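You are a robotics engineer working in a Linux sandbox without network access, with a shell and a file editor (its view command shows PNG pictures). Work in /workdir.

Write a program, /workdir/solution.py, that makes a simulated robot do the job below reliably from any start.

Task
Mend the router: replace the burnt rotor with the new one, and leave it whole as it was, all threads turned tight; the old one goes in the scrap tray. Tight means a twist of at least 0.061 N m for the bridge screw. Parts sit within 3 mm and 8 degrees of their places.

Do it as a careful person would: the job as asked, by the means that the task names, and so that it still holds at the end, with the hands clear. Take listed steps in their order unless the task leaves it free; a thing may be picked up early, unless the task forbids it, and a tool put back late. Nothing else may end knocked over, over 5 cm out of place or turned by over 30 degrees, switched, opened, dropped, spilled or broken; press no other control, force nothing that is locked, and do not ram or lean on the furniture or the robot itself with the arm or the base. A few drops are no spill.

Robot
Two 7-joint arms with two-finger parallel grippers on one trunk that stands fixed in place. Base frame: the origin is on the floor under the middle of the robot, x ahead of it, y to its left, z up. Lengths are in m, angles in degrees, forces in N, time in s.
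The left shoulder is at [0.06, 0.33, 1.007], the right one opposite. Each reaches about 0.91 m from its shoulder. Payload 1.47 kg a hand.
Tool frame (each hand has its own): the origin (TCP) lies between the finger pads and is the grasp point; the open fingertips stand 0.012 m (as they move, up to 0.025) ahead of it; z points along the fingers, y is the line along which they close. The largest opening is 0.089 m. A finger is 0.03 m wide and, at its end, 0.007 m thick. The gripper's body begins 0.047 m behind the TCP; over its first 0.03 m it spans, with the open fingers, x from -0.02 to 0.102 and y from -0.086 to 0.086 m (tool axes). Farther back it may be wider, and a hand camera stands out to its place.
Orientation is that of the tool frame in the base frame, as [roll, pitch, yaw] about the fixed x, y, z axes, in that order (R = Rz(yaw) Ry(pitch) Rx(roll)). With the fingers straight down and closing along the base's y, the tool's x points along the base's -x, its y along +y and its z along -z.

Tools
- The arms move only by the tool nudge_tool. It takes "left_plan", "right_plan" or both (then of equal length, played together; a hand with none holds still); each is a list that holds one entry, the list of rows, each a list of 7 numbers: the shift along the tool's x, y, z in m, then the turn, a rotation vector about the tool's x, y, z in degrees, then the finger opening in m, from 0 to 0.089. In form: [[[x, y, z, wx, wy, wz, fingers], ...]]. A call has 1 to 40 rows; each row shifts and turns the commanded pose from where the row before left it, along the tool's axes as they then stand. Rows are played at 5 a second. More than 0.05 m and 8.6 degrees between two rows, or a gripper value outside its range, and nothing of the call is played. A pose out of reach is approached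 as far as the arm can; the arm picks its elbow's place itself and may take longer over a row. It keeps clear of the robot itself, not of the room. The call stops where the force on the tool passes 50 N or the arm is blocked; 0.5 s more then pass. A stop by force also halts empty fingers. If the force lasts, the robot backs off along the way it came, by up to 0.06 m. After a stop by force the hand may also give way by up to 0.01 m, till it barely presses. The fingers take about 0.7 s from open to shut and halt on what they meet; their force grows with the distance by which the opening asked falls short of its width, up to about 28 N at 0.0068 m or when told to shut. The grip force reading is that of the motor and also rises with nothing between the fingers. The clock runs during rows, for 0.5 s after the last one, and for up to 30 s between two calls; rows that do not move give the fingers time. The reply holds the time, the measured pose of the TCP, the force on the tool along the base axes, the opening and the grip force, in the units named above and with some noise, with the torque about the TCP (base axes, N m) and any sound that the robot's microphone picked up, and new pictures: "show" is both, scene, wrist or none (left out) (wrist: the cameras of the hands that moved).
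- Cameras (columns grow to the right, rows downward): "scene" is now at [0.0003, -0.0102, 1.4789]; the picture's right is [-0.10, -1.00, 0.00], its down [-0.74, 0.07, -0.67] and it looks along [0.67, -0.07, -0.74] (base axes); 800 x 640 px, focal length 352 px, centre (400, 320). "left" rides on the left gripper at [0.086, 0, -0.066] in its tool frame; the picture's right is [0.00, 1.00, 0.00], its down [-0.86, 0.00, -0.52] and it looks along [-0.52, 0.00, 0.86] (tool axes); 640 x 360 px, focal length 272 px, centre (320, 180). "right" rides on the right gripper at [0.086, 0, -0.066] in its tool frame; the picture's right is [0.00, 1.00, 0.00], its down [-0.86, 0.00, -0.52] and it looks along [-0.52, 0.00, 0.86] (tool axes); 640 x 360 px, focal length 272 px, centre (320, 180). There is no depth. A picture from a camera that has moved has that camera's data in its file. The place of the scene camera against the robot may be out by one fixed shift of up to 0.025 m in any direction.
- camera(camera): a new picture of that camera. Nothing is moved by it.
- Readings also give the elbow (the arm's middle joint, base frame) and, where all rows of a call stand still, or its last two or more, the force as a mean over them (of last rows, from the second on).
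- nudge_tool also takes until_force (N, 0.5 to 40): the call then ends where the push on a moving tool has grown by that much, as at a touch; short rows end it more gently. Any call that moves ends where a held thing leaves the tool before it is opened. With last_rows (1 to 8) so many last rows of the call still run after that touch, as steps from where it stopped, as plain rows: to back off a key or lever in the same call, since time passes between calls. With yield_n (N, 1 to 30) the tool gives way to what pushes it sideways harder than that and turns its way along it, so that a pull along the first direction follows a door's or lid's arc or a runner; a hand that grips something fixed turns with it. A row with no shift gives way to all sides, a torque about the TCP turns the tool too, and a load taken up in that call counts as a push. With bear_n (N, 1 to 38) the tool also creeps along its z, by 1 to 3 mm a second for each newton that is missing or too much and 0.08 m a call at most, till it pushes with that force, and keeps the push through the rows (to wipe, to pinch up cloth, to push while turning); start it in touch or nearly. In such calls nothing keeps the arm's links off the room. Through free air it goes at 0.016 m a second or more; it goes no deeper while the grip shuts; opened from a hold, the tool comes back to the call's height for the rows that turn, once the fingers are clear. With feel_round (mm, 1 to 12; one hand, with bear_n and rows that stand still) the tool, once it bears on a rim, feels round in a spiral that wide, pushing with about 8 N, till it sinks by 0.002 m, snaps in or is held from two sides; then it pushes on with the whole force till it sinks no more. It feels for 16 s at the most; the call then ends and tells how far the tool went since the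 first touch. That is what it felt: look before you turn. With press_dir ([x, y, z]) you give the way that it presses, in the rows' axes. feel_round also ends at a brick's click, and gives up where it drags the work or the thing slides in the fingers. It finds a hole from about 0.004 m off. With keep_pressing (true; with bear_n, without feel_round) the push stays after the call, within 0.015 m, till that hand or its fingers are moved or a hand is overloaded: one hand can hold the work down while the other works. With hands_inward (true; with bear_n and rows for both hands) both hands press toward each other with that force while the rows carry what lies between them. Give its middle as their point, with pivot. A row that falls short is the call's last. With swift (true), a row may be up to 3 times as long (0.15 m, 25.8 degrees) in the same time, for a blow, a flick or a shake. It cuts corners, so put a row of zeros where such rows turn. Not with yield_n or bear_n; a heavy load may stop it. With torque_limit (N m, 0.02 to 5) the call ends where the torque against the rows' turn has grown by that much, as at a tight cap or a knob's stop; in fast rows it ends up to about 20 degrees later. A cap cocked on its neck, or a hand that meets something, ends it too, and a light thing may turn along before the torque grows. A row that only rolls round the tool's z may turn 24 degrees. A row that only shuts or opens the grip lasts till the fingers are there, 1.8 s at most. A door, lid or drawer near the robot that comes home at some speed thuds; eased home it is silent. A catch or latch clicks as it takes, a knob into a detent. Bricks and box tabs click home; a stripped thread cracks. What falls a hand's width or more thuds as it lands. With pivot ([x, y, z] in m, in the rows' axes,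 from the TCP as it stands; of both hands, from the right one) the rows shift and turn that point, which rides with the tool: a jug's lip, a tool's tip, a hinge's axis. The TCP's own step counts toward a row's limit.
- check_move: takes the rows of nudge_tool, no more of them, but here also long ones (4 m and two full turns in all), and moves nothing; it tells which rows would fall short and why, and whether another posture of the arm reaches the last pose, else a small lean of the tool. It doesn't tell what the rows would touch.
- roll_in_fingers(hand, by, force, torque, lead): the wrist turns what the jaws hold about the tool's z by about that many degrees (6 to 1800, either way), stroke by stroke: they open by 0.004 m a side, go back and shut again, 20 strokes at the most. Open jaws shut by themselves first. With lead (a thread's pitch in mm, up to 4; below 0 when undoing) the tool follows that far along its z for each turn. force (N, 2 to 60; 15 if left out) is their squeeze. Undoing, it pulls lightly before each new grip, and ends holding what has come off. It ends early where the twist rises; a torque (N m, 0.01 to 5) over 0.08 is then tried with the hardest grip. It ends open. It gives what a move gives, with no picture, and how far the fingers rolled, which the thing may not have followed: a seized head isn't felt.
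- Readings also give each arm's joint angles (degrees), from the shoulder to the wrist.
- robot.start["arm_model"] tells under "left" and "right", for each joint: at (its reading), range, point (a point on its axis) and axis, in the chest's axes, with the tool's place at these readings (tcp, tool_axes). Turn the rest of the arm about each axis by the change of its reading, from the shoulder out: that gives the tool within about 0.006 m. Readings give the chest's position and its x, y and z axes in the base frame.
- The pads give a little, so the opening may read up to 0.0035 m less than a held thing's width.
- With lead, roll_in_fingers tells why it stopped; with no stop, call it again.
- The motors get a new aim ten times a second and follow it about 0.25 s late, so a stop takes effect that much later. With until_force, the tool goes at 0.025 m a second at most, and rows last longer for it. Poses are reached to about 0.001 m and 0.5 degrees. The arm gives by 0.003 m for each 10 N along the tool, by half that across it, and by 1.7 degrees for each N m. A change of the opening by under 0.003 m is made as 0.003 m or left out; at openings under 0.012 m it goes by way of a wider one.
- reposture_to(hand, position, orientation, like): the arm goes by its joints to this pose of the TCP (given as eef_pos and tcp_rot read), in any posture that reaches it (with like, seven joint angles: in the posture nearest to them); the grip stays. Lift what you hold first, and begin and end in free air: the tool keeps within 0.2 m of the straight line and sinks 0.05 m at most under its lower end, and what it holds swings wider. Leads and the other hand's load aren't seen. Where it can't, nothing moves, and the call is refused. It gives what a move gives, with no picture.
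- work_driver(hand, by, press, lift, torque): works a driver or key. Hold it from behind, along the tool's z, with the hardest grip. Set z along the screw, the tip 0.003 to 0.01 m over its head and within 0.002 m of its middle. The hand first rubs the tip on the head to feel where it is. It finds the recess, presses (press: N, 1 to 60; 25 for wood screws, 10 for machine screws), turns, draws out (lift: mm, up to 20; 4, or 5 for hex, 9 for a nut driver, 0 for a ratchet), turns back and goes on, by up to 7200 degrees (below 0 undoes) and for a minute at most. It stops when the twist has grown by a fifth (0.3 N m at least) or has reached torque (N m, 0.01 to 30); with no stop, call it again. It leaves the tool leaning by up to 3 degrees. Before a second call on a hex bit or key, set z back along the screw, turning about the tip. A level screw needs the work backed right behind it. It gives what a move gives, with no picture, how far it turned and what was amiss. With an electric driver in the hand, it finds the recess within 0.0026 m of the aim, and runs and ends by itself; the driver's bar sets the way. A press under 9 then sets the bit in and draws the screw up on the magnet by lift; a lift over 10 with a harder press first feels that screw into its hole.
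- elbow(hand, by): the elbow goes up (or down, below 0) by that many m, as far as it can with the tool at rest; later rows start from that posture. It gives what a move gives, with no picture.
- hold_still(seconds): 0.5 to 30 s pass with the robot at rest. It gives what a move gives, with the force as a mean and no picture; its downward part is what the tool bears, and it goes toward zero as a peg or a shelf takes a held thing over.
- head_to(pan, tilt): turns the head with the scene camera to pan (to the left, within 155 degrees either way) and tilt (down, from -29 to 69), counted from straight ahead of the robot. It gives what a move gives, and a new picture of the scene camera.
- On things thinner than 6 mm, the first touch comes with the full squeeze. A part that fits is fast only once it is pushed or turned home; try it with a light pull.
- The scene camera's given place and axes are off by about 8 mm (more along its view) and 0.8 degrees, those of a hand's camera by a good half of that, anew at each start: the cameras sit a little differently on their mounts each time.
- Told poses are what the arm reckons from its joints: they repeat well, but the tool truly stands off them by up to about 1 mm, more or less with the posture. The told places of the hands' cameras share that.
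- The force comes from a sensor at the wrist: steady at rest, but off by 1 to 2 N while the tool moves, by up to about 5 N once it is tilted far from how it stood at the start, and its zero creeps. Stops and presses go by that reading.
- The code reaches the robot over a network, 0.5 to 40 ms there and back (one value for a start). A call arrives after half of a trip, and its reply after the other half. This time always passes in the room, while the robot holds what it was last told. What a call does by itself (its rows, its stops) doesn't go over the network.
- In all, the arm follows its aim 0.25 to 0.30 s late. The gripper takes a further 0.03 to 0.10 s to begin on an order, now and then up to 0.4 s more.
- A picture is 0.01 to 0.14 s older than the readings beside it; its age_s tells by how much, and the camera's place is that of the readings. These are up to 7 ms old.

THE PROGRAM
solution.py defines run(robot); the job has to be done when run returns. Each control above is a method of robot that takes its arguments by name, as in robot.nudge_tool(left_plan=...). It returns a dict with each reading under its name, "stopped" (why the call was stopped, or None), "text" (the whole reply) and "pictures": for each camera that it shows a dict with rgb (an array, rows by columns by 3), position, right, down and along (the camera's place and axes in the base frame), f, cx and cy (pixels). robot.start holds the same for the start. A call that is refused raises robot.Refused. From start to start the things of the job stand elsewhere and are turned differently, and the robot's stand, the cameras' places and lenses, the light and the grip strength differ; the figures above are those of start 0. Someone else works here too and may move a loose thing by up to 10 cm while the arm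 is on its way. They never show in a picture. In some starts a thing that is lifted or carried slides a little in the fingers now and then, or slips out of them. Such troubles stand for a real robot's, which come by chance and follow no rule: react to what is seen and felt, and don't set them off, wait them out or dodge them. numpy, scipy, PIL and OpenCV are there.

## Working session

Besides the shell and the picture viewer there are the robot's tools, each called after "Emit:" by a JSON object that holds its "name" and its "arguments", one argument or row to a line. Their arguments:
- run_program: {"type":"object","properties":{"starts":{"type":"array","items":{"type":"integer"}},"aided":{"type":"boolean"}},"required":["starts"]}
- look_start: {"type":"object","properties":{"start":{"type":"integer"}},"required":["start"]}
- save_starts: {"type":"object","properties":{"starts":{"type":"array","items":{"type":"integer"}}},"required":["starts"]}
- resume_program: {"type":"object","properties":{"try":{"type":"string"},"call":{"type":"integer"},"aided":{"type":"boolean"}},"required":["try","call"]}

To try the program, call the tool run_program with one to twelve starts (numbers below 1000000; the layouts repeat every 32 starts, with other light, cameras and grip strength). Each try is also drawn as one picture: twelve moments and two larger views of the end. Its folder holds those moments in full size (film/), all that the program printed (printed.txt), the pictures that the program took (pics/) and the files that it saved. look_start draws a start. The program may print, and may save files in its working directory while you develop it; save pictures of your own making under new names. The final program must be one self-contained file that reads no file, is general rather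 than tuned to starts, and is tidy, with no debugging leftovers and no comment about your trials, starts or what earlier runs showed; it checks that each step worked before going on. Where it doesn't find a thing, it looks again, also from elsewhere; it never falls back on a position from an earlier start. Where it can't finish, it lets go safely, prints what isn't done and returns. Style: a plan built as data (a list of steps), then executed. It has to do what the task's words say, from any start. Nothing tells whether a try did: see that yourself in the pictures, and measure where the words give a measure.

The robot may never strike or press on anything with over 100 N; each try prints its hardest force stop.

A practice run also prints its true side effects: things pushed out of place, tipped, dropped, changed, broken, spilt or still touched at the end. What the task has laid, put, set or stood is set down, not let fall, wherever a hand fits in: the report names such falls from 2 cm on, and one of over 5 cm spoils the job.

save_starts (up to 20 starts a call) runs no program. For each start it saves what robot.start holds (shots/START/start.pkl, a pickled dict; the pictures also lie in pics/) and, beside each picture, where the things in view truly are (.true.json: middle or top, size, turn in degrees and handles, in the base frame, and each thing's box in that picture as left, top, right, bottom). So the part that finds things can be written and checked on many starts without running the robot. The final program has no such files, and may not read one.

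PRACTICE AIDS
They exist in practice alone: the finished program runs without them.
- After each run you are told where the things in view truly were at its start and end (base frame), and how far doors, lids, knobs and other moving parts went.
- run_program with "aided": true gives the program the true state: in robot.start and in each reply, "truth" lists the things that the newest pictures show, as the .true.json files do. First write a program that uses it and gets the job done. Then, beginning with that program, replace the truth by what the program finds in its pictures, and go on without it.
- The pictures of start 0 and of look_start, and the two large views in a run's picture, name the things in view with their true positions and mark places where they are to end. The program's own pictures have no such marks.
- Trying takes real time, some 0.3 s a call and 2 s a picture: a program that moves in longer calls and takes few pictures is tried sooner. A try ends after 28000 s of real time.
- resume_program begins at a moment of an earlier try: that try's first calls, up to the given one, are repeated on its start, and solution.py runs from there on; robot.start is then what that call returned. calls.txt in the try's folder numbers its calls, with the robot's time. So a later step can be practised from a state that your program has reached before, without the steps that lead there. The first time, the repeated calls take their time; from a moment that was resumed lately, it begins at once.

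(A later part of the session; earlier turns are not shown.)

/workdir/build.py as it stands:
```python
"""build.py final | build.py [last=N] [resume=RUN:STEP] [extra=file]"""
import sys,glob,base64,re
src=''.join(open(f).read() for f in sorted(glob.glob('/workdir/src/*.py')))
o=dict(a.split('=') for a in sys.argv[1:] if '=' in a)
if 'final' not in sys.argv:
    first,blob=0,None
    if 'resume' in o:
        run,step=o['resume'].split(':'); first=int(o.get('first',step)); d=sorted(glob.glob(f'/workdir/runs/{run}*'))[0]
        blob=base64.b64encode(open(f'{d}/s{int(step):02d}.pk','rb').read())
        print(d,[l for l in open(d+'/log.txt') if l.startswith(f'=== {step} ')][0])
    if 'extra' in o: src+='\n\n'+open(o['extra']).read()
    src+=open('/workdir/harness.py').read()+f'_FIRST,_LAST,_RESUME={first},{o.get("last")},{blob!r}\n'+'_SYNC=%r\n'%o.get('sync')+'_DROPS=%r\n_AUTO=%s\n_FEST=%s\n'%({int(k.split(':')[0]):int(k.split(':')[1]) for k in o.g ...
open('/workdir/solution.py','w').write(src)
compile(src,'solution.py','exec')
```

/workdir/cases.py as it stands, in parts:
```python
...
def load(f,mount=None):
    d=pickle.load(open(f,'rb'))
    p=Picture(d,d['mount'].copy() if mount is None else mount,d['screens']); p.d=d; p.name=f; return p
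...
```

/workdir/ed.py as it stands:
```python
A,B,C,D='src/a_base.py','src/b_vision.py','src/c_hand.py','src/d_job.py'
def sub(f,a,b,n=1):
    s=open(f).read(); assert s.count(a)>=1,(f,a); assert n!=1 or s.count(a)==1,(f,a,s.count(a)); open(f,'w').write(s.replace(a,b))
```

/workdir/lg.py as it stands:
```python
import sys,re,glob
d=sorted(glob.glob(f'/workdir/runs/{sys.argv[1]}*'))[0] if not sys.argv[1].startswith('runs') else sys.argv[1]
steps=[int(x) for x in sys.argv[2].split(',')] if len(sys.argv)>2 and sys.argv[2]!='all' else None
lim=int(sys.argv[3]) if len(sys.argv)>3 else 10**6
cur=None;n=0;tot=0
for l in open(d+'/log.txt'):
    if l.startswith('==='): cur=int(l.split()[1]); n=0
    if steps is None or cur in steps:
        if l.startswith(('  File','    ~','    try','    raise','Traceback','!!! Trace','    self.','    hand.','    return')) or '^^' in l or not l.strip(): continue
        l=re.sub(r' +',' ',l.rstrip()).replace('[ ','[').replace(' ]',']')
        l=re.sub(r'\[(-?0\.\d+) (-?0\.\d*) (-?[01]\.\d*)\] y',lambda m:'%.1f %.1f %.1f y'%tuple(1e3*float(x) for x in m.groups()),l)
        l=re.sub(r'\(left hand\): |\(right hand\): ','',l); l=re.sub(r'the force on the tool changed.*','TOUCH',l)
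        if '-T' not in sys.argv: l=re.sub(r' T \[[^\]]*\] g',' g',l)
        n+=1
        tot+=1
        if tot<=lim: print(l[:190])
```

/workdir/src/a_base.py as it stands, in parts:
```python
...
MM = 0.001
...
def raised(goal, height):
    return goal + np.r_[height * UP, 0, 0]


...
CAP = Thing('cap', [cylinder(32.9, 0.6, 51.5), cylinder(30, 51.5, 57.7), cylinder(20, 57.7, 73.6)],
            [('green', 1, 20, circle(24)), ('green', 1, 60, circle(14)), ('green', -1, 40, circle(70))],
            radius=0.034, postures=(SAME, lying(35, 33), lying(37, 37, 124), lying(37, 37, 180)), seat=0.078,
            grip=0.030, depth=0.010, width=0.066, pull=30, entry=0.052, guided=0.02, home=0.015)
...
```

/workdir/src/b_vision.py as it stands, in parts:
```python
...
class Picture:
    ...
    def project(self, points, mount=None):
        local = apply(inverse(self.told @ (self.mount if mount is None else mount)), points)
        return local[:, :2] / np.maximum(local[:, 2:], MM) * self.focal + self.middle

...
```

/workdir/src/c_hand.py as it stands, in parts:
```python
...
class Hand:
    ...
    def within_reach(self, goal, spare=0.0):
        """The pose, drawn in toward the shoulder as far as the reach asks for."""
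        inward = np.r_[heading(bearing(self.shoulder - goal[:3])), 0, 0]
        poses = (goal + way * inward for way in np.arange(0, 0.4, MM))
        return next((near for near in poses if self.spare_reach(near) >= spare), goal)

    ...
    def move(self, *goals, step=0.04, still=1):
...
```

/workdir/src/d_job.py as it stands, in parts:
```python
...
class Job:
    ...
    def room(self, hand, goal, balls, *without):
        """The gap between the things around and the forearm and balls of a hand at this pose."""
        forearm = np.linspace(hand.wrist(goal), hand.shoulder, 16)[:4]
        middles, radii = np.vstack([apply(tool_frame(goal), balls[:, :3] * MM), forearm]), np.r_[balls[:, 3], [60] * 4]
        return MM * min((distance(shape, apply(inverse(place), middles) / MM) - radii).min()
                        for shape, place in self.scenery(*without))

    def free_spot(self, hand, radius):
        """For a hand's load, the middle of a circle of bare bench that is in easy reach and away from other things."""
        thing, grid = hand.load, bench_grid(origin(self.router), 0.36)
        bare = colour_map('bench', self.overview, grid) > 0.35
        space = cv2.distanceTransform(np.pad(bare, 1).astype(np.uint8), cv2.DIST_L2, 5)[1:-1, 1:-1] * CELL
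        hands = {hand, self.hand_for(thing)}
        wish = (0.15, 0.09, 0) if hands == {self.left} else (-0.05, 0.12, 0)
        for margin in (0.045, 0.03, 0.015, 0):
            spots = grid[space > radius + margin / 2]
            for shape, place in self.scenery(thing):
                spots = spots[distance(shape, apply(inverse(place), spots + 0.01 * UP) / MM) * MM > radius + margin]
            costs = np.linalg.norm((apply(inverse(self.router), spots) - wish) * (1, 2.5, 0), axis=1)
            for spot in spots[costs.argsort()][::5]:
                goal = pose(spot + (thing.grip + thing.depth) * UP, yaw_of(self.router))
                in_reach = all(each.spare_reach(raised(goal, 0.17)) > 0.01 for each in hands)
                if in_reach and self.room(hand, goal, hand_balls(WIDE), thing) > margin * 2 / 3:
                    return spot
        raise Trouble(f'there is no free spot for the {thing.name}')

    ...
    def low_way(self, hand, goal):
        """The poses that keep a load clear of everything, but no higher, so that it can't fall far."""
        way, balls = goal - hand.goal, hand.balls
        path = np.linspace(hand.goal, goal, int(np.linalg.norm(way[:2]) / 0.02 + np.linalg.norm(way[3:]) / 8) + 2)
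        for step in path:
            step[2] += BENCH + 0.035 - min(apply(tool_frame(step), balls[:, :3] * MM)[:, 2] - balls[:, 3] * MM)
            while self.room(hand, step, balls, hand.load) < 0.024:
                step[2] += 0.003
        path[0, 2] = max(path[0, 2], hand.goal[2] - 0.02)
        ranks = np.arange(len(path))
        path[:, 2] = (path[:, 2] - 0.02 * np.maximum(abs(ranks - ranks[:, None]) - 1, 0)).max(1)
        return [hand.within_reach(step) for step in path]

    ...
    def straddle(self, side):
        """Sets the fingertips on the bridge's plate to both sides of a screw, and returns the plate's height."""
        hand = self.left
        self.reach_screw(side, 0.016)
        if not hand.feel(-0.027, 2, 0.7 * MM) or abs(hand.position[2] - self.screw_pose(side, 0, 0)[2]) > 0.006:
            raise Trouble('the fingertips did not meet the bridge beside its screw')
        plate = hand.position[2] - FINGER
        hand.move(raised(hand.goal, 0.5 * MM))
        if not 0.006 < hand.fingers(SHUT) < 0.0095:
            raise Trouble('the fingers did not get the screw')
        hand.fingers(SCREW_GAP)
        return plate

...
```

```bash
cd /workdir && python - <<'EOF'
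from cases import *
ims=[]
for f in ['p06_010','p06_011','p06_012','p06_013','p06_014']:
    p=load(f'runs/055_start125/{f}.pkl'); c=p.project(np.array([[0.534,0.1,0.751]] if f!='p06_010' else [[0.548,-0.005,0.858]]))[0].astype(int)
    im=np.pad(p.rgb,((100,100),(100,100),(0,0)))[c[1]+40:c[1]+160,c[0]+40:c[0]+160]
    ims.append(cv2.resize(im,(340,340),interpolation=cv2.INTER_CUBIC))
cv2.imwrite('v/a.jpg',np.hstack(ims)[...,::-1])
EOF
python lg.py 055_start125 11 | grep -v "look_round\|picture\|find bridge\|evidence\|insert\.\|support look\|HELD\|gather\|reposture" | grep -n "" | awk 'NR<34 || /!!!|===|LOCATED/' | cut -c1-190 | head -60; python lg.py 055_start130 9 16 | cut -c1-170
```

```text
1:=== 11 put the bridge on (call 187, t 631)
2: 188 633.4 travel.move l n9 533.3 95.6 949.9 y273 l-15 e [-0.7 -0.2 -0.1] F [-0.3 -0.8 -1.] g 0.0768
3: 190 635.3 pick_up.move l n6 533.9 95.2 810.8 y273 l-15 e [-0.1 -0.6 -0.3] F [-0.1 -0.3 -0.5] g 0.0768
4: T bridge screw [(0.556, 0.1, 0.75, -141.0, 180), (0.512, 0.099, 0.751, -86.0, 180)]
5: 192 637.2 pick_up.move l n3 534.0 95.1 808.0 y273 l-15 e [-0. -0.7 -0.1] F [0.2 -0.4 -0.5] g 0.0768
6: 193 639.6 grasp.feel l n13 534.2 95.8 787.3 y273 l-15 e [0.2 0. 17.6] F [-0.6 0.2 -0.2] g 0.0768 9 TOUCH
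7:!!! Trouble('the fingers met something on their way round the bridge')
8: 194 642.2 back_off.feel l n10 533.8 95.2 827.5 y273 l-15 e [-0.2 -0.6 0.2] F [-0.3 -0.5 -0.5] g 0.0768
9:=== 11 put the bridge on (call 197, t 653)
10: T bridge screw [(0.512, 0.099, 0.751, -86.0, 180)]
11: T bridge screw [(0.556, 0.1, 0.75, -141.0, 180)]
12: T bridge screw [(0.556, 0.1, 0.75, -141.0, 180), (0.512, 0.099, 0.751, -86.0, 180)]
13: LOCATED bridge d 1 tilt 0 true (0.534, 0.1, 0.751, -179.0, 180)
14: 206 693.1 travel.move l n18 524.7 101.1 949.6 y181 l-30 e [0.1 0.7 -0.4] F [-0.9 -0.7 -1.1] g 0.0439 J[46 -4 -17 133 -35 28 58]
15: 208 695.0 pick_up.move l n6 524.7 100.8 812.0 y181 l-30 e [0.1 0.4 -0.3] F [-0.5 -0.8 -0.5] g 0.0439
16: 210 696.2 pick_up.move l n3 524.8 100.7 809.2 y181 l-30 e [0.2 0.3 -0.1] F [-1.1 -0.2 -0.5] g 0.0439
17: 211 699.4 grasp.feel l n13 525.7 101.0 770.8 y181 l-30 e [1.1 0.6 -0.1] F [-0.7 -0.3 -0.8] g 0.0439
18: 212 701.1 grasp.fingers l n4 525.5 100.8 770.6 y181 l-30 e [0.9 0.4 -0.3] F [-0.2 -0.4 -0.4] g 0.0239
19: T bridge screw [(0.556, 0.1, 0.75, -142.0, 180), (0.512, 0.1, 0.75, -86.0, 180)]
20: GRASP bridge [-9.38 0.00 30.29 | 0.00 149.80 0.00] mount [-0.04 0.82 -0.91 | -0.00 -0.00 -0.00]
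21: 214 704.6 lift.feel l n14 524.8 101.0 810.2 y181 l-30 e [0.2 0.6 -0.7] F [-0.5 -0.5 -1.4] g 0.0239
22: T bearing bridge [(0.534, 0.101, 0.791, -179.0, 180)]
23: 215 711.3 travel.move l n27 404.6 293.3 805.9 y99 l-30 e [1.1 -0.1 -0.] F [-0.1 0.2 -1.1] g 0.0237 J[73 -35 -89 157 -11 27 -86]
24: T bearing bridge [(0.406, 0.284, 0.786, 100.0, 177)]
25: 217 712.4 put_down.move l n2 403.2 293.4 804.9 y99 l-30 e [-0.3 0. -0.3] F [-0.4 0.4 -1.] g 0.0237
26: T bearing bridge [(0.405, 0.284, 0.785, 100.0, 177)]
27: 218 718.0 put_down.feel l n24 403.8 293.3 771.3 y99 l-30 e [0.3 -0.1 1.1] F [-0.3 0.2 -0.4] g 0.0237 24 TOUCH
28: T bearing bridge [(0.406, 0.284, 0.751, 100.0, 180)]
29: 219 719.5 let_go.fingers l n4 403.8 293.3 771.3 y99 l-30 e [0.3 -0.1 0.] F [-0.3 0.4 0.] g 0.0412
30: 220 721.1 release.move l n5 403.4 293.6 821.3 y99 l-30 e [-0.1 0.2 0.] F [-0.5 -0.1 -0.2] g 0.0412
31: support release 0.56
32: 222 723.8 travel.move l n10 405.4 286.2 950.2 y99 l0 e [0.2 -0.2 0.2] F [-0.1 -0.5 -0.8] g 0.0444
33: 224 725.6 pick_up.move l n6 405.3 287.0 811.4 y99 l0 e [0.1 0.6 0.3] F [-0.4 -0.5 -0.2] g 0.0444
145:!!! Trouble('the bridge does not go in')
147:=== 11 put the bridge on (call 332, t 853)
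173:!!! Trouble('the bridge did not stay where it was put')
175:=== 11 put the bridge on (call 358, t 896)
178:!!! Missing('the bridge is not to be seen')
179:=== 11 put the bridge on (call 412, t 1164)
186:!!! Missing('the bridge is not to be seen')
188:=== 11 put the bridge on (call 476, t 1466)
193:!!! Missing('the bridge is not to be seen')
=== 9 put the new rotor in (call 139, t 454)
 140 462.1 travel.move l n28 750.6 6.2 950.8 y24 l36 e [2.3 -2.4 0.8] F [0. 1.3 -0.1] g 0.0425 J[46 52 -27 58 -11 54 -118]
 141 463.3 travel.move l n3 747.9 8.3 949.5 y24 l36 e [-0.4 -0.3 -0.5] F [-0.2 1.3 -0.4] g 0.0425
 picture p09_020.pkl
 143 464.7 pick_up.move l n4 748.7 8.2 903.9 y24 l36 e [-0.2 -0.3 -0.9] F [-0.4 1.3 -0.4] g 0.0425
 picture p09_021.pkl
 145 466.0 pick_up.move l n3 749.0 8.8 901.3 y24 l36 e [-0.3 -0.1 -0.5] F [-0.5 1. 0.1] g 0.0425
 146 470.5 grasp.feel l n20 749.4 8.8 843.4 y24 l36 e [0.1 -0.1 -0.4] F [-0.3 1.4 -0.6] g 0.0425
 147 472.1 grasp.fingers l n4 749.4 8.8 843.7 y24 l36 e [0.1 -0.1 -0.1] F [-0.2 0.9 -0.1] g 0.0229
 T new rotor [(0.758, 0.013, 0.8, -115.0, 0)]
 picture p09_022.pkl
 GRASP new rotor [53.19 0.00 90.73 | 37.52 -140.01 -12.12] mount [-0.22 0.14 2.13 | -0.00 -0.00 -0.00]
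 149 475.5 lift.feel l n14 749.3 8.5 883.1 y24 l36 e [-0. -0.4 -0.7] F [0. 1.3 -4.] g 0.0229
 T new rotor [(0.758, 0.012, 0.839, -115.0, 0)]
 picture p09_023.pkl
 support look_in_hand 0.43
```

View /workdir/v/a.jpg

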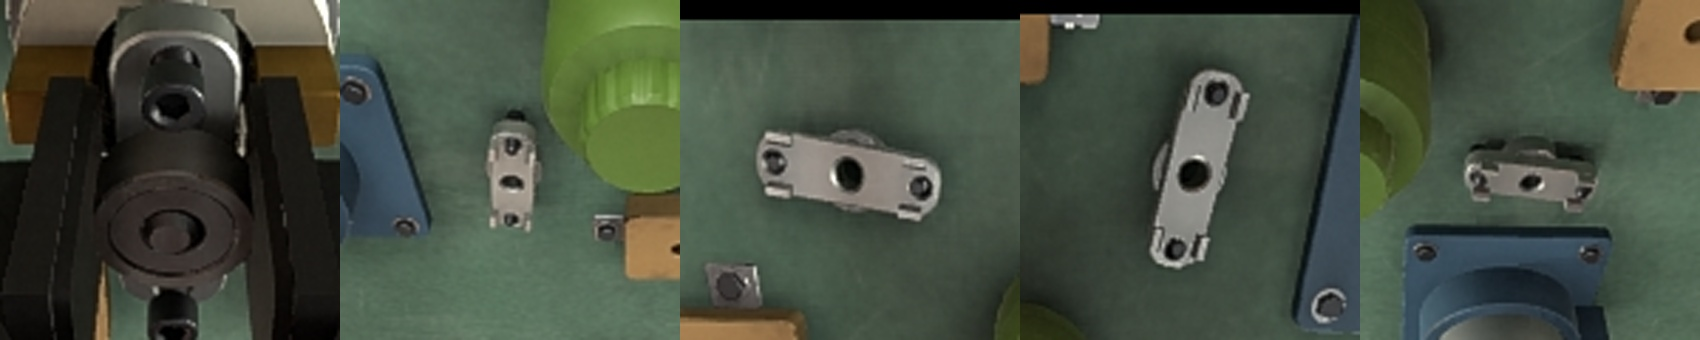

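```bash
cd /workdir && python lg.py 055_start125 11 | grep "T bridge screw\|T bearing" | sed -n '1,16p;$p' | cut -c1-150; python lg.py 055_start125 11 | grep "T bridge screw" | tail -3;  python lg.py 055_start130 9 | sed -n 16,50p | cut -c1-170; grep -l "T bearing bridge.*, 1[5-8][0-9])" runs/*/log.txt; grep -l "T bearing bridge.*, [6-9][0-9])" runs/*/log.txt
```

```text
 T bridge screw [(0.556, 0.1, 0.75, -141.0, 180), (0.512, 0.099, 0.751, -86.0, 180)]
 T bridge screw [(0.512, 0.099, 0.751, -86.0, 180)]
 T bridge screw [(0.556, 0.1, 0.75, -141.0, 180)]
 T bridge screw [(0.556, 0.1, 0.75, -141.0, 180), (0.512, 0.099, 0.751, -86.0, 180)]
 T bridge screw [(0.556, 0.1, 0.75, -142.0, 180), (0.512, 0.1, 0.75, -86.0, 180)]
 T bearing bridge [(0.534, 0.101, 0.791, -179.0, 180)]
 T bearing bridge [(0.406, 0.284, 0.786, 100.0, 177)]
 T bearing bridge [(0.405, 0.284, 0.785, 100.0, 177)]
 T bearing bridge [(0.406, 0.284, 0.751, 100.0, 180)]
 T bearing bridge [(0.404, 0.284, 0.751, 99.0, 180)]
 T bearing bridge [(0.404, 0.283, 0.791, 99.0, 180)]
 T bearing bridge [(0.549, -0.011, 0.906, 94.0, 180)]
 T bearing bridge [(0.549, -0.011, 0.89, 94.0, 180)]
 T bearing bridge [(0.55, -0.01, 0.881, 94.0, 180)]
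 T bearing bridge [(0.549, -0.01, 0.884, 94.0, 180)]
 T bearing bridge [(0.549, -0.01, 0.881, 94.0, 180)]
 T bridge screw [(0.556, 0.1, 0.75, -142.0, 180), (0.512, 0.1, 0.75, -86.0, 180)]
 T bridge screw [(0.556, 0.1, 0.75, -142.0, 180), (0.512, 0.1, 0.75, -86.0, 180)]
 T bridge screw [(0.556, 0.1, 0.75, -142.0, 180)]
 T bridge screw [(0.556, 0.1, 0.75, -142.0, 180), (0.512, 0.1, 0.75, -86.0, 180)]
 support look_in_hand 0.43
 support look_in_hand 0.42
 HELD new rotor change [-0.00 -0.00 -0.14 | 0.57 -0.98 0.00]
 151 486.4 travel.move l n40 551.2 99.4 982.1 y279 l36 e [-95.5 45.9 0.4] F [2.1 0.2 -3.1] g 0.0223 J[26 57 -28 32 36 128 22]
 T new rotor [(0.53, 0.098, 0.94, 41.0, 26)]
 152 492.5 travel.move l n24 647.0 52.8 981.8 y279 l36 e [0.3 -0.7 0.1] F [-1.4 0.3 -4.7] g 0.0223 J[48 30 -43 89 60 67 86]
 T new rotor [(0.65, 0.032, 0.94, 134.0, 25)]
 picture p09_024.pkl
 support look_in_hand 0.18
 support look_in_hand 0.05
 HELD new rotor change [0.33 0.19 -2.84 | 4.49 -7.78 -0.00] TAKEN
 154 494.5 insert.move l n5 648.1 50.5 953.8 y279 l27 e [1. -0.7 6.9] F [-2. 0.9 4.2] g 0.0223
 T new rotor [(0.65, 0.036, 0.91, 133.0, 18)]
 155 495.4 insert.move l n2 647.9 53.2 952.8 y279 l27 e [0.8 2. 5.9] F [-4.1 3.1 11.6] g 0.0223
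 T new rotor [(0.65, 0.038, 0.909, 133.0, 20)]
!!! OutOfReach('the left hand fell short of its goal')
 156 496.8 back_off.fingers l n4 647.9 53.3 952.8 y279 l27 e [0. 0.1 0.] F [-3.9 3.2 11.5] g 0.0223
 157 499.3 back_off.feel l n10 646.3 50.6 980.9 y279 l27 e [-1.6 -2.6 -11.9] F [-0.8 0.1 -4.2] g 0.0223
 T new rotor [(0.649, 0.036, 0.937, 133.0, 19)]
 158 507.9 gather.move l n40 390.7 140.1 1066.6 y0 l0 e [10.7 -9.9 -13.4] F [0.4 0.1 -3.] g 0.0223 J[67 -23 -29 120 -13 80 -125]
 T new rotor [(0.386, 0.14, 1.02, -133.0, 5)]
 159 509.0 gather.move l n3 378.6 144.7 1069.7 y0 l0 e [-1.4 -5.3 -10.3] F [0.5 0.3 -3.4] g 0.0223
 T new rotor [(0.373, 0.145, 1.023, -146.0, 7)]
 160 510.0 gather.move l n2 379.5 150.3 1079.8 y0 l0 e [-0.5 0.3 -0.2] F [0.3 0.2 -3.6] g 0.0223
 T new rotor [(0.374, 0.15, 1.033, -147.0, 7)]
 161 511.3 reposture l [0.3806 0.1496 1.0804] J [49 -22 -16 119 -6 82 -145] E [0.03 0.39 1.3]
 T new rotor [(0.375, 0.149, 1.034, -147.0, 7)]
=== 9 put the new rotor in (call 161, t 511)
 T bridge screw [(0.505, 0.352, 0.75, 176.0, 0)]
 picture p09_025.pkl
 support look_in_hand 0.58
 support look_in_hand 0.18
 HELD new rotor change [0.57 0.33 0.87 | 9.51 -16.47 -0.00] TAKEN
 163 521.2 travel.move l n40 648.2 42.1 986.5 y99 l8 e [-0.4 0.6 -0.4] F [1. 0. -3.3] g 0.0223 J[37 51 -22 39 10 96 -59]
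 T new rotor [(0.648, 0.043, 0.94, -48.0, 1)]
runs/051_start39/log.txt
runs/055_start125/log.txt
runs/024_start21/log.txt
runs/048_start33/log.txt
runs/051_start49/log.txt
runs/051_start53/log.txt
```

```bash
cd /workdir && cp -r src old/src_055 && cat > /tmp/e5.py <<'EOF'
from ed import *
sub(D,'''            while self.room(hand, step, balls, hand.load) < 0.024:
                step[2] += 0.003
''','''            step[:] = hand.within_reach(step)
            while self.room(hand, step, balls, hand.load) < 0.024:
                step[:] = hand.within_reach(raised(step, 0.003))
''')
sub(D,'''        hand.move(raised(hand.goal, 0.5 * MM))
        if not 0.006''','''        hand.move(raised(hand.goal, MM))
        if not 0.006''')
sub(D,'''        wish = (0.15, 0.09, 0) if hands == {self.left} else (-0.05, 0.12, 0)
''','''        wish = (0.26 if thing is CAP else 0.15, 0.09, 0) if hands == {self.left} else (-0.05, 0.12, 0)
''')
EOF
PYTHONPATH=. python /tmp/e5.py; cat dv2.py | head -30; grep -n "T bearing bridge.*, 1[5-8][0-9])" runs/051_start39/log.txt | head -3;  grep -n "picture\|T bridge screw" runs/051_start39/log.txt | awk -F: '$1>100' | head -24 | cut -c1-130
```

```text
import pickle,glob,sys,time
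exec(open('/workdir/src/a_base.py').read()+open('/workdir/src/b_vision.py').read())
np.set_printoptions(precision=3, suppress=True, linewidth=170)
def fingers(opening):
    return [box(17, 14, -60, 27, 0, i*(opening/MM/2+13)) for i in BOTH]
def load(f,mount=None):
    d=pickle.load(open(f,'rb'))
    if 'tool' not in d:
        d['tool']=frame(d['tcp']); d['tool'][:3,:3]=Rotation.from_euler('xyz',d['rot'],degrees=True).as_matrix()
    p=Picture(d,(d['mount'].copy() if 'mount' in d else np.eye(4)) if mount is None else mount,d.get('screens') or [(fingers(d['opening']),d['tool'])]); p.d=d; p.name=f; return p
def draw(p,items,sc=3,half=(110,110),centre=None,gamma=0.8):
    c=p.project(apply(items[0][1],[[0,0,np.mean([s[5]+s[6] for s in items[0][0]])*0.5e-3]]))[0] if centre is None else np.array(centre)
    M=np.array([[sc,0,-(c[0]-half[0])*sc],[0,sc,-(c[1]-half[1])*sc]],float)
    im=cv2.warpAffine(p.rgb[...,::-1],M,(int(2*half[0]*sc),int(2*half[1]*sc)),flags=cv2.INTER_CUBIC); im=(255*(im/255.)**gamma).astype(np.uint8)
    for shape,place in items:
        for u in p.contour(shape,place)[1]*sc+M[:,2]: cv2.circle(im,(int(round(u[0])),int(round(u[1]))),0 if sc<3 else 1,(255,0,255),-1)
    cv2.putText(im,p.name.replace('runs/',''),(3,12),0,0.4,(0,255,255),1)
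    return im
def sheet(ims,cols,out='v/a.jpg'):
    h=max(i.shape[0] for i in ims); w=max(i.shape[1] for i in ims)
    M=np.zeros((h*((len(ims)+cols-1)//cols),w*cols,3),np.uint8)
    for k,im in enumerate(ims): M[k//cols*h:k//cols*h+im.shape[0],k%cols*w:k%cols*w+im.shape[1]]=im
    cv2.imwrite(out,M,[cv2.IMWRITE_JPEG_QUALITY,92])
def truth(ps,name):
    for p in ps if isinstance(ps,list) else [ps]:
        for t in p.d['truth'] or []:
            if t['name']==name: return np.array(t.get('centre',t.get('top')))
def sixdof(F): return np.r_[F[:3,3]*1e3,Rotation.from_matrix(F[:3,:3]).as_rotvec(degrees=True)]
def tilt_of(M): return np.degrees(np.arccos(np.clip(M[2,2],-1,1)))
135:        T bearing bridge [(0.479, 0.256, 0.751, 74.0, 180)]
408:        T bearing bridge [(0.48, 0.257, 0.751, 74.0, 179)]
412:        T bearing bridge [(0.48, 0.257, 0.792, 74.0, 179)]
125:        T bridge screw [(0.545, 0.167, 0.859, 169.0, 0), (0.552, 0.121, 0.859, 155.0, 0)]
127:     picture p06_010.pkl
131:        T bridge screw [(0.545, 0.167, 0.897, 169.0, 6), (0.552, 0.123, 0.892, 154.0, 6)]
136:        T bridge screw [(0.5, 0.22, 0.743, 128.0, 82), (0.449, 0.354, 0.743, -151.0, 83)]
146:     picture p06_011.pkl
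148:     picture p06_012.pkl
150:     picture p06_013.pkl
152:        T bridge screw [(0.5, 0.22, 0.743, 128.0, 82)]
153:     picture p06_014.pkl
168:        T bridge screw [(0.449, 0.354, 0.743, -151.0, 83)]
169:     picture p07_015.pkl
175:     picture p07_016.pkl
185:     picture p07_017.pkl
192:     picture p08_018.pkl
206:        T bridge screw [(0.5, 0.22, 0.743, 128.0, 82)]
207:     picture p08_019.pkl
222:     picture p08_020.pkl
224:     picture p08_021.pkl
226:     picture p08_022.pkl
228:     picture p08_023.pkl
235:     picture p08_024.pkl
237:     picture p08_025.pkl
239:        T bridge screw [(0.5, 0.22, 0.743, 128.0, 82), (0.449, 0.354, 0.743, -151.0, 83)]
240:     picture p08_026.pkl
```

```bash
cd /workdir && python build.py
```

```text
(no output)
```

Emit:
{"name": "run_program", "arguments": {
  "starts": [162,131,132,133,134,135,136,137,138,140,141,157],
  "aided": true
}}

```text
start 162: the program ran to its end; ended at 1071 s after 318 calls; force stops 0; side effects: none; picture: runs/056_start162/film.png
truly, at the start (base frame, m): new rotor middle [0.758, 0.012, 0.8], turned -115.0 degrees; router cap middle [0.649, 0.044, 0.856], turned -81.0 degrees; scrap tray inside top [0.586, -0.231, 0.744], turned -47.0 degrees; scrap tray middle [0.586, -0.231, 0.754], turned -47.0 degrees; hex screwdriver middle [0.732, -0.166, 0.808], turned -81.0 degrees
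truly, at the end (base frame, m): router cap middle [0.648, 0.044, 0.857], turned -81.0 degrees; burnt rotor middle [0.582, -0.229, 0.762], turned -137.0 degrees; scrap tray inside top [0.586, -0.231, 0.744], turned -47.0 degrees
The router is mended.
end: t 1071.3 calls 318 pictures 42

start 131: the program ran to its end; ended at 1057 s after 323 calls; force stops 0; side effects: none; picture: runs/056_start131/film.png
truly, at the start (base frame, m): new rotor middle [0.762, 0.309, 0.8], turned -72.0 degrees; router cap middle [0.699, 0.144, 0.856], turned -81.0 degrees; scrap tray inside top [0.576, -0.153, 0.744], turned -77.0 degrees; scrap tray middle [0.576, -0.153, 0.754], turned -77.0 degrees
truly, at the end (base frame, m): router cap middle [0.699, 0.144, 0.856], turned -81.0 degrees; burnt rotor middle [0.57, -0.147, 0.761], turned -167.0 degrees; scrap tray inside top [0.576, -0.153, 0.744], turned -77.0 degrees; large carton middle [0.161, -0.714, 0.768], turned -81.0 degrees
The router is mended.
end: t 1057.3 calls 323 pictures 41

start 132: the program ran to its end; ended at 1135 s after 346 calls; force stops 0; side effects: none; picture: runs/056_start132/film.png
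truly, at the start (base frame, m): new rotor middle [0.699, 0.368, 0.8], turned -123.0 degrees; router cap middle [0.699, 0.144, 0.856], turned -81.0 degrees; scrap tray inside top [0.621, -0.109, 0.744], turned -71.0 degrees; scrap tray middle [0.621, -0.109, 0.754], turned -71.0 degrees
truly, at the end (base frame, m): router cap middle [0.699, 0.144, 0.857], turned -81.0 degrees; burnt rotor middle [0.623, -0.102, 0.761], turned 20.0 degrees; scrap tray inside top [0.621, -0.109, 0.744], turned -71.0 degrees; large carton middle [0.161, -0.714, 0.768], turned -81.0 degrees
! 14 t905 the driver has slid in the fingers
The router is mended.
end: t 1135.4 calls 346 pictures 42

start 133: the program ran to its end; ended at 1162 s after 347 calls; force stops 0; side effects: none; picture: runs/056_start133/film.png
truly, at the start (base frame, m): new rotor middle [0.662, -0.008, 0.8], turned -144.0 degrees; router cap middle [0.549, -0.006, 0.856], turned -81.0 degrees; scrap tray inside top [0.466, -0.197, 0.744], turned -111.0 degrees; scrap tray middle [0.466, -0.197, 0.754], turned -111.0 degrees; hex screwdriver middle [0.632, -0.216, 0.808], turned -81.0 degrees
truly, at the end (base frame, m): router cap middle [0.549, -0.006, 0.856], turned -114.0 degrees; burnt rotor middle [0.472, -0.192, 0.761], turned -21.0 degrees; scrap tray inside top [0.466, -0.197, 0.744], turned -111.0 degrees
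! 1 t58 stopped in row 17 (left hand): the held thing left the tool; the comma
! 7 t448 stopped in row 12 (left hand): the held thing left the tool; the comma
The router is mended.
end: t 1162.3 calls 347 pictures 47

start 134: the program ran to its end; ended at 1240 s after 413 calls; force stops 0; side effects: none; picture: runs/056_start134/film.png
truly, at the start (base frame, m): new rotor middle [0.582, 0.232, 0.8], turned -122.0 degrees; router cap middle [0.649, -0.006, 0.856], turned -81.0 degrees; scrap tray inside top [0.51, -0.213, 0.744], turned -72.0 degrees; scrap tray middle [0.51, -0.213, 0.754], turned -72.0 degrees
truly, at the end (base frame, m): new rotor middle [0.649, -0.006, 0.81], turned -122.0 degrees; brush ring middle [0.649, -0.006, 0.835], turned -81.0 degrees; bearing bridge middle [0.649, -0.007, 0.858], turned -81.0 degrees; bridge screw middle [0.645, 0.017, 0.854], turned 113.0 degrees; bridge screw middle [0.581, -0.063, 0.743], turned -96.0 degrees; router cap middle [0.497, 0.29, 0.778], turned -81.0 degrees; burnt rotor middle [0.511, -0.209, 0.762], turned 18.0 degrees; scrap tray inside top [0.51, -0.213, 0.744], turned -72.0 degrees
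! 13 t708 the fingers did not get the screw
! 13 t735 the fingers did not get the screw
! 13 t762 the fingers did not get the screw
! 13 t790 the fingers did not get the screw
! 13 t817 the fingers did not get the screw
! 13 t844 the fingers did not get the screw
! 13 t871 the fingers did not get the screw
! 13 t899 the fingers did not get the screw
! 13 t926 the fingers did not get the screw
! 13 t954 the fingers did not get the screw
! 13 t981 the fingers did not get the screw
! 13 t1008 the fingers did not get the screw
! 13 t1034 the fingers did not get the screw
! 13 t1061 the fingers did not get the screw
! 13 t1088 the fingers did not get the screw
! 13 t1116 the fingers did not get the screw
! 13 t1144 the fingers did not get the screw
! 13 t1170 the fingers did not get the screw
! 13 t1198 the fingers did not get the screw
! 13 t1226 the fingers did not get the screw
Could not run the second screw in: the fingers did not get the screw.
Not done: run the second screw in; tighten the first screw; tighten the second screw; put the driver back; put the cap on; press the cap home; take the hands away
end: t 1240.1 calls 413 pictures 36

start 135: the program ran to its end; ended at 1042 s after 320 calls; force stops 0; side effects: none; picture: runs/056_start135/film.png
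truly, at the start (base frame, m): new rotor middle [0.55, 0.06, 0.8], turned -15.0 degrees; router cap middle [0.549, 0.144, 0.856], turned -81.0 degrees; scrap tray inside top [0.532, -0.13, 0.744], turned -73.0 degrees; hex screwdriver middle [0.632, -0.066, 0.808], turned -81.0 degrees; scrap tray middle [0.532, -0.13, 0.754], turned -73.0 degrees
truly, at the end (base frame, m): router cap middle [0.549, 0.144, 0.856], turned -81.0 degrees; burnt rotor middle [0.533, -0.121, 0.761], turned 17.0 degrees; scrap tray inside top [0.532, -0.13, 0.744], turned -73.0 degrees
The router is mended.
end: t 1042.5 calls 320 pictures 42

start 136: the program ran to its end; ended at 1082 s after 342 calls; force stops 0; side effects: none; picture: runs/056_start136/film.png
truly, at the start (base frame, m): new rotor middle [0.658, 0.302, 0.8], turned 69.0 degrees; router cap middle [0.549, 0.094, 0.856], turned -81.0 degrees; scrap tray inside top [0.499, -0.195, 0.744], turned -76.0 degrees; hex screwdriver middle [0.632, -0.116, 0.808], turned -81.0 degrees; scrap tray middle [0.499, -0.195, 0.754], turned -76.0 degrees
truly, at the end (base frame, m): router cap middle [0.549, 0.094, 0.856], turned -81.0 degrees; burnt rotor middle [0.5, -0.187, 0.761], turned 14.0 degrees; scrap tray inside top [0.499, -0.195, 0.744], turned -76.0 degrees
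The router is mended.
end: t 1082.4 calls 342 pictures 41

start 137: the program ran to its end; ended at 1066 s after 329 calls; force stops 0; side effects: none; picture: runs/056_start137/film.png
truly, at the start (base frame, m): new rotor middle [0.574, 0.037, 0.8], turned -125.0 degrees; router cap middle [0.649, 0.044, 0.856], turned -81.0 degrees; scrap tray inside top [0.592, -0.279, 0.744], turned -53.0 degrees
truly, at the end (base frame, m): router cap middle [0.649, 0.044, 0.856], turned -81.0 degrees; burnt rotor middle [0.593, -0.274, 0.761], turned 37.0 degrees; scrap tray inside top [0.592, -0.279, 0.744], turned -53.0 degrees
The router is mended.
end: t 1066.3 calls 329 pictures 43

start 138: the program ran to its end; ended at 1071 s after 328 calls; force stops 0; side effects: none; picture: runs/056_start138/film.png
truly, at the start (base frame, m): new rotor middle [0.453, 0.293, 0.8], turned -13.0 degrees; router cap middle [0.549, 0.044, 0.856], turned -81.0 degrees; scrap tray inside top [0.467, -0.169, 0.744], turned -70.0 degrees; hex screwdriver middle [0.632, -0.165, 0.808], turned -81.0 degrees; scrap tray middle [0.467, -0.169, 0.754], turned -70.0 degrees
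truly, at the end (base frame, m): router cap middle [0.549, 0.044, 0.856], turned -81.0 degrees; burnt rotor middle [0.468, -0.162, 0.761], turned 20.0 degrees; scrap tray inside top [0.467, -0.169, 0.744], turned -70.0 degrees
The router is mended.
end: t 1071.3 calls 328 pictures 41

start 140: the program ran to its end; ended at 1066 s after 318 calls; force stops 0; side effects: none; picture: runs/056_start140/film.png
truly, at the start (base frame, m): new rotor middle [0.767, 0.285, 0.8], turned -62.0 degrees; router cap middle [0.649, 0.094, 0.856], turned -81.0 degrees; scrap tray inside top [0.592, -0.216, 0.744], turned -54.0 degrees
truly, at the end (base frame, m): router cap middle [0.649, 0.094, 0.856], turned -81.0 degrees; burnt rotor middle [0.589, -0.213, 0.762], turned -145.0 degrees; scrap tray inside top [0.592, -0.216, 0.744], turned -54.0 degrees
The router is mended.
end: t 1065.6 calls 318 pictures 41

start 141: the program ran to its end; ended at 1060 s after 322 calls; force stops 0; side effects: none; picture: runs/056_start141/film.png
truly, at the start (base frame, m): new rotor middle [0.553, 0.067, 0.8], turned -163.0 degrees; router cap middle [0.649, -0.006, 0.856], turned -81.0 degrees; scrap tray inside top [0.571, -0.226, 0.744], turned -108.0 degrees; scrap tray middle [0.571, -0.226, 0.754], turned -108.0 degrees; hex screwdriver middle [0.732, -0.216, 0.808], turned -81.0 degrees
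truly, at the end (base frame, m): router cap middle [0.648, -0.006, 0.857], turned -81.0 degrees; burnt rotor middle [0.576, -0.223, 0.761], turned -11.0 degrees; scrap tray inside top [0.571, -0.226, 0.744], turned -108.0 degrees
The router is mended.
end: t 1059.6 calls 322 pictures 44

start 157: the program ran to its end; ended at 1112 s after 347 calls; force stops 0; side effects: none; picture: runs/056_start157/film.png
truly, at the start (base frame, m): new rotor middle [0.383, 0.048, 0.8], turned 15.0 degrees; router cap middle [0.549, -0.006, 0.856], turned -81.0 degrees; scrap tray inside top [0.461, -0.244, 0.744], turned -95.0 degrees; scrap tray middle [0.461, -0.244, 0.754], turned -95.0 degrees; hex screwdriver middle [0.632, -0.215, 0.808], turned -81.0 degrees
truly, at the end (base frame, m): router cap middle [0.549, -0.006, 0.856], turned -81.0 degrees; burnt rotor middle [0.463, -0.237, 0.762], turned -5.0 degrees; scrap tray inside top [0.461, -0.244, 0.744], turned -95.0 degrees
! 10 t515 stopped in row 8 (left hand): the held thing left the tool; the comman
The router is mended.
end: t 1111.5 calls 347 pictures 51
```

```bash
cd /workdir; grep -n "T bridge screw\|^===" runs/056_start134/log.txt | sed -n 1,70p | awk '/=== (6|7|8|9|10|11|12|13) /{p=1} p' | cut -c1-130 | head -40; python lg.py 056_start134 11,12 60 | cut -c1-170
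```

```text
117:=== 6 set the bridge aside (call 93, t 360)
124:        T bridge screw [(0.645, 0.017, 0.859, 142.0, 0), (0.652, -0.029, 0.859, 154.0, 0)]
130:        T bridge screw [(0.645, 0.017, 0.896, 142.0, 4), (0.653, -0.028, 0.893, 154.0, 4)]
134:        T bridge screw [(0.532, 0.153, 0.785, 142.0, 4), (0.54, 0.108, 0.781, 154.0, 4)]
142:        T bridge screw [(0.532, 0.152, 0.773, 142.0, 4), (0.54, 0.108, 0.77, 154.0, 4)]
145:        T bridge screw [(0.532, 0.153, 0.751, 142.0, 4), (0.54, 0.109, 0.751, 154.0, 0)]
148:        T bridge screw [(0.532, 0.153, 0.75, 143.0, 0), (0.54, 0.108, 0.751, 154.0, 0)]
152:=== 7 set the brush ring aside (call 106, t 384)
165:        T bridge screw [(0.532, 0.153, 0.75, 143.0, 0)]
176:        T bridge screw [(0.532, 0.153, 0.75, 143.0, 0), (0.54, 0.108, 0.751, 154.0, 0)]
179:=== 8 lay the burnt rotor in the scrap tray (call 119, t 409)
209:=== 9 put the new rotor in (call 135, t 452)
212:        T bridge screw [(0.532, 0.153, 0.75, 143.0, 0)]
229:        T bridge screw [(0.532, 0.153, 0.75, 143.0, 0), (0.54, 0.108, 0.751, 154.0, 0)]
245:        T bridge screw [(0.54, 0.108, 0.751, 154.0, 0)]
248:=== 10 put the brush ring on (call 155, t 500)
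250:        T bridge screw [(0.532, 0.153, 0.75, 143.0, 0), (0.54, 0.108, 0.751, 154.0, 0)]
284:=== 11 put the bridge on (call 174, t 535)
292:        T bridge screw [(0.532, 0.153, 0.75, 143.0, 0), (0.541, 0.108, 0.75, 153.0, 0)]
297:        T bridge screw [(0.532, 0.153, 0.787, 143.0, 0), (0.541, 0.107, 0.787, 153.0, 0)]
300:        T bridge screw [(0.644, 0.017, 0.904, 143.0, 0), (0.653, -0.029, 0.904, 153.0, 0)]
307:        T bridge screw [(0.644, 0.017, 0.887, 143.0, 0), (0.653, -0.028, 0.887, 153.0, 0)]
311:        T bridge screw [(0.645, 0.017, 0.859, 143.0, 0), (0.651, -0.03, 0.862, 156.0, 16)]
314:        T bridge screw [(0.645, 0.017, 0.859, 143.0, 0), (0.651, -0.029, 0.862, 156.0, 14)]
318:=== 12 run the first screw in (call 190, t 564)
323:        T bridge screw [(0.645, 0.017, 0.859, 143.0, 0), (0.651, -0.03, 0.862, 156.0, 13)]
326:        T bridge screw [(0.645, 0.017, 0.859, 143.0, 0), (0.651, -0.029, 0.862, 157.0, 12)]
328:        T bridge screw [(0.645, 0.017, 0.859, 142.0, 0), (0.651, -0.029, 0.862, 157.0, 12)]
330:        T bridge screw [(0.645, 0.017, 0.859, 143.0, 0), (0.651, -0.029, 0.862, 157.0, 12)]
335:        T bridge screw [(0.645, 0.017, 0.859, -91.0, 0), (0.653, -0.029, 0.863, 1.0, 41)]
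338:        T bridge screw [(0.645, 0.017, 0.858, 29.0, 0), (0.581, -0.063, 0.743, -96.0, 83)]
341:        T bridge screw [(0.645, 0.017, 0.858, 151.0, 0), (0.581, -0.063, 0.743, -96.0, 83)]
344:        T bridge screw [(0.645, 0.017, 0.857, -88.0, 0), (0.581, -0.063, 0.743, -96.0, 83)]
347:        T bridge screw [(0.645, 0.017, 0.857, 39.0, 0), (0.581, -0.063, 0.743, -96.0, 83)]
350:        T bridge screw [(0.645, 0.017, 0.856, 160.0, 0), (0.581, -0.063, 0.743, -96.0, 83)]
353:        T bridge screw [(0.645, 0.017, 0.856, -81.0, 0), (0.581, -0.063, 0.743, -96.0, 83)]
356:        T bridge screw [(0.645, 0.017, 0.855, 38.0, 0), (0.581, -0.063, 0.743, -96.0, 83)]
359:        T bridge screw [(0.645, 0.017, 0.854, 160.0, 0), (0.581, -0.063, 0.743, -96.0, 83)]
361:        T bridge screw [(0.645, 0.017, 0.854, 113.0, 0), (0.581, -0.063, 0.743, -96.0, 83)]
367:=== 13 run the second screw in (call 211, t 697)
=== 11 put the bridge on (call 174, t 535)
 175 537.3 travel.move l n9 536.5 129.3 949.5 y99 l0 e [-0.4 0.2 -0.5] F [0.1 0.3 -0.2] g 0.0439
 picture p11_032.pkl
 177 539.2 pick_up.move l n6 536.4 129.3 810.1 y99 l0 e [-0.5 0.2 -0.6] F [0.1 0.1 0.] g 0.0439
 picture p11_033.pkl
 179 540.5 pick_up.move l n3 536.5 129.2 807.2 y99 l0 e [-0.4 0.1 -0.5] F [-0.1 0.4 0.] g 0.0439
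 180 543.7 grasp.feel l n13 537.0 129.1 769.3 y99 l0 e [0.1 0. -0.] F [-0.2 0.4 0.1] g 0.0439
 181 545.2 grasp.fingers l n4 537.0 129.1 769.2 y99 l0 e [0.1 0. -0.1] F [-0.2 0.3 0.] g 0.0235
 T bridge screw [(0.532, 0.153, 0.75, 143.0, 0), (0.541, 0.108, 0.75, 153.0, 0)]
 picture p11_034.pkl
 GRASP bridge [-0.18 0.00 29.90 | 0.00 179.70 0.00] mount [0.18 0.30 -0.20 | -0.00 0.00 0.00]
 183 548.7 lift.feel l n14 536.8 128.6 809.0 y99 l0 e [-0.1 -0.5 -0.3] F [-0.3 0.3 -0.6] g 0.0235
 T bearing bridge [(0.536, 0.13, 0.791, -80.0, 0)]
 T bridge screw [(0.532, 0.153, 0.787, 143.0, 0), (0.541, 0.107, 0.787, 153.0, 0)]
 184 551.8 travel.move l n12 648.7 -7.2 925.9 y99 l-0 e [0.1 -0.4 1.] F [-0.2 0.5 -0.5] g 0.0235 J[43 49 -26 54 20 80 -60]
 T bearing bridge [(0.649, -0.006, 0.908, -80.0, 0)]
 T bridge screw [(0.644, 0.017, 0.904, 143.0, 0), (0.653, -0.029, 0.904, 153.0, 0)]
 picture p11_035.pkl
 support look_in_hand 0.47
 support look_in_hand 0.43
 HELD bridge change [-0.00 -0.00 -0.30 | 0.00 -0.55 0.00]
 186 553.2 insert.move l n3 648.9 -6.7 909.0 y99 l-0 e [0.3 0.1 -0.2] F [0.1 0.2 -0.4] g 0.0235
 T bearing bridge [(0.649, -0.006, 0.891, -80.0, 0)]
 T bridge screw [(0.644, 0.017, 0.887, 143.0, 0), (0.653, -0.028, 0.887, 153.0, 0)]
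 187 560.6 insert.feel l n38 648.5 -6.9 876.3 y99 l-0 e [-0.1 -0.1 5.1] F [0.3 0.4 0.2] g 0.0235 34 TOUCH
 T new rotor [(0.649, -0.006, 0.81, -121.0, 0)]
 T bearing bridge [(0.648, -0.006, 0.858, -80.0, 1)]
 T bridge screw [(0.645, 0.017, 0.859, 143.0, 0), (0.651, -0.03, 0.862, 156.0, 16)]
 188 562.2 let_go.fingers l n4 648.4 -6.9 876.3 y99 l-0 e [-0.2 -0.1 0.] F [-0.1 0.3 0.2] g 0.0413
 T bearing bridge [(0.648, -0.006, 0.858, -80.0, 0)]
 T bridge screw [(0.645, 0.017, 0.859, 143.0, 0), (0.651, -0.029, 0.862, 156.0, 14)]
 189 563.8 release.move l n5 648.6 -6.5 926.6 y99 l-0 e [0. 0.3 0.3] F [-0.3 0.1 -0.1] g 0.0413
 picture p11_036.pkl
 support release 0.43
=== 12 run the first screw in (call 190, t 564)
 191 564.8 reach_screw.move l n2 648.5 -6.6 926.4 y99 l-0 e [-0.1 0.2 0.1] F [-0.4 0. -0.1] g 0.0413
 192 566.4 reach_screw.move l n5 643.8 25.5 902.9 y99 l0 e [0.3 -0.3 0.3] F [-0.3 0.1 0.] g 0.0163
 193 573.0 straddle.feel l n39 643.7 25.6 884.4 y99 l0 e [0.2 -0.2 8.8] F [-0.3 0.4 0.5] g 0.0163 30 TOUCH
 T bearing bridge [(0.649, -0.006, 0.858, -81.0, 0)]
 T bridge screw [(0.645, 0.017, 0.859, 143.0, 0), (0.651, -0.03, 0.862, 156.0, 13)]
 194 573.9 straddle.move l n2 643.7 25.6 885.6 y99 l0 e [0.2 -0.2 0.2] F [-0.3 0.5 0.] g 0.0163
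 T new rotor [(0.649, -0.006, 0.81, -121.0, 1)]
 T bridge screw [(0.645, 0.017, 0.859, 143.0, 0), (0.651, -0.029, 0.862, 157.0, 12)]
 195 575.5 straddle.fingers l n4 643.5 25.5 885.6 y99 l0 e [0. -0.3 0.2] F [-1.4 0.4 -0.1] g 0.0079
 T bridge screw [(0.645, 0.017, 0.859, 142.0, 0), (0.651, -0.029, 0.862, 157.0, 12)]
 196 577.1 straddle.fingers l n4 643.5 25.6 885.6 y99 l0 e [0. -0.2 0.2] F [-0.2 0.5 -0.1] g 0.0127
 T bridge screw [(0.645, 0.017, 0.859, 143.0, 0), (0.651, -0.029, 0.862, 157.0, 12)]
 197 578.7 twirl.move l n5 638.3 23.9 885.3 y129 l0 e [-0.5 0.2 -0.4] F [0.1 0.3 -0.1] g 0.0127
 198 588.9 run_screw_in.twirl l n40 638.6 23.4 885.3 y129 l0 e [-0.2 -0.3 -0.4] F [-0.2 0.4 -0.3] g 0.0127
 T new rotor [(0.649, -0.006, 0.81, -122.0, 1)]
 T bearing bridge [(0.649, -0.007, 0.858, -81.0, 0)]
 T bridge screw [(0.645, 0.017, 0.859, -91.0, 0), (0.653, -0.029, 0.863, 1.0, 41)]
 199 599.3 run_screw_in.twirl l n40 638.3 23.5 885.6 y129 l0 e [-0.5 -0.2 -0.1] F [0. 0.4 -0.2] g 0.0127 thud
 T bearing bridge [(0.649, -0.006, 0.858, -81.0, 1)]
 T bridge screw [(0.645, 0.017, 0.858, 29.0, 0), (0.581, -0.063, 0.743, -96.0, 83)]
 200 610.2 run_screw_in.twirl l n40 639.1 23.8 886.1 y129 l0 e [0.3 0.1 0.4] F [-0.1 0.3 -0.3] g 0.0127
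 T bearing bridge [(0.649, -0.007, 0.858, -81.0, 1)]
 T bridge screw [(0.645, 0.017, 0.858, 151.0, 0), (0.581, -0.063, 0.743, -96.0, 83)]
 201 620.6 run_screw_in.twirl l n40 639.1 23.6 886.4 y129 l0 e [0.3 -0.1 0.7] F [-0.1 0.3 -0.2] g 0.0127
 T bearing bridge [(0.649, -0.006, 0.858, -81.0, 0)]
```

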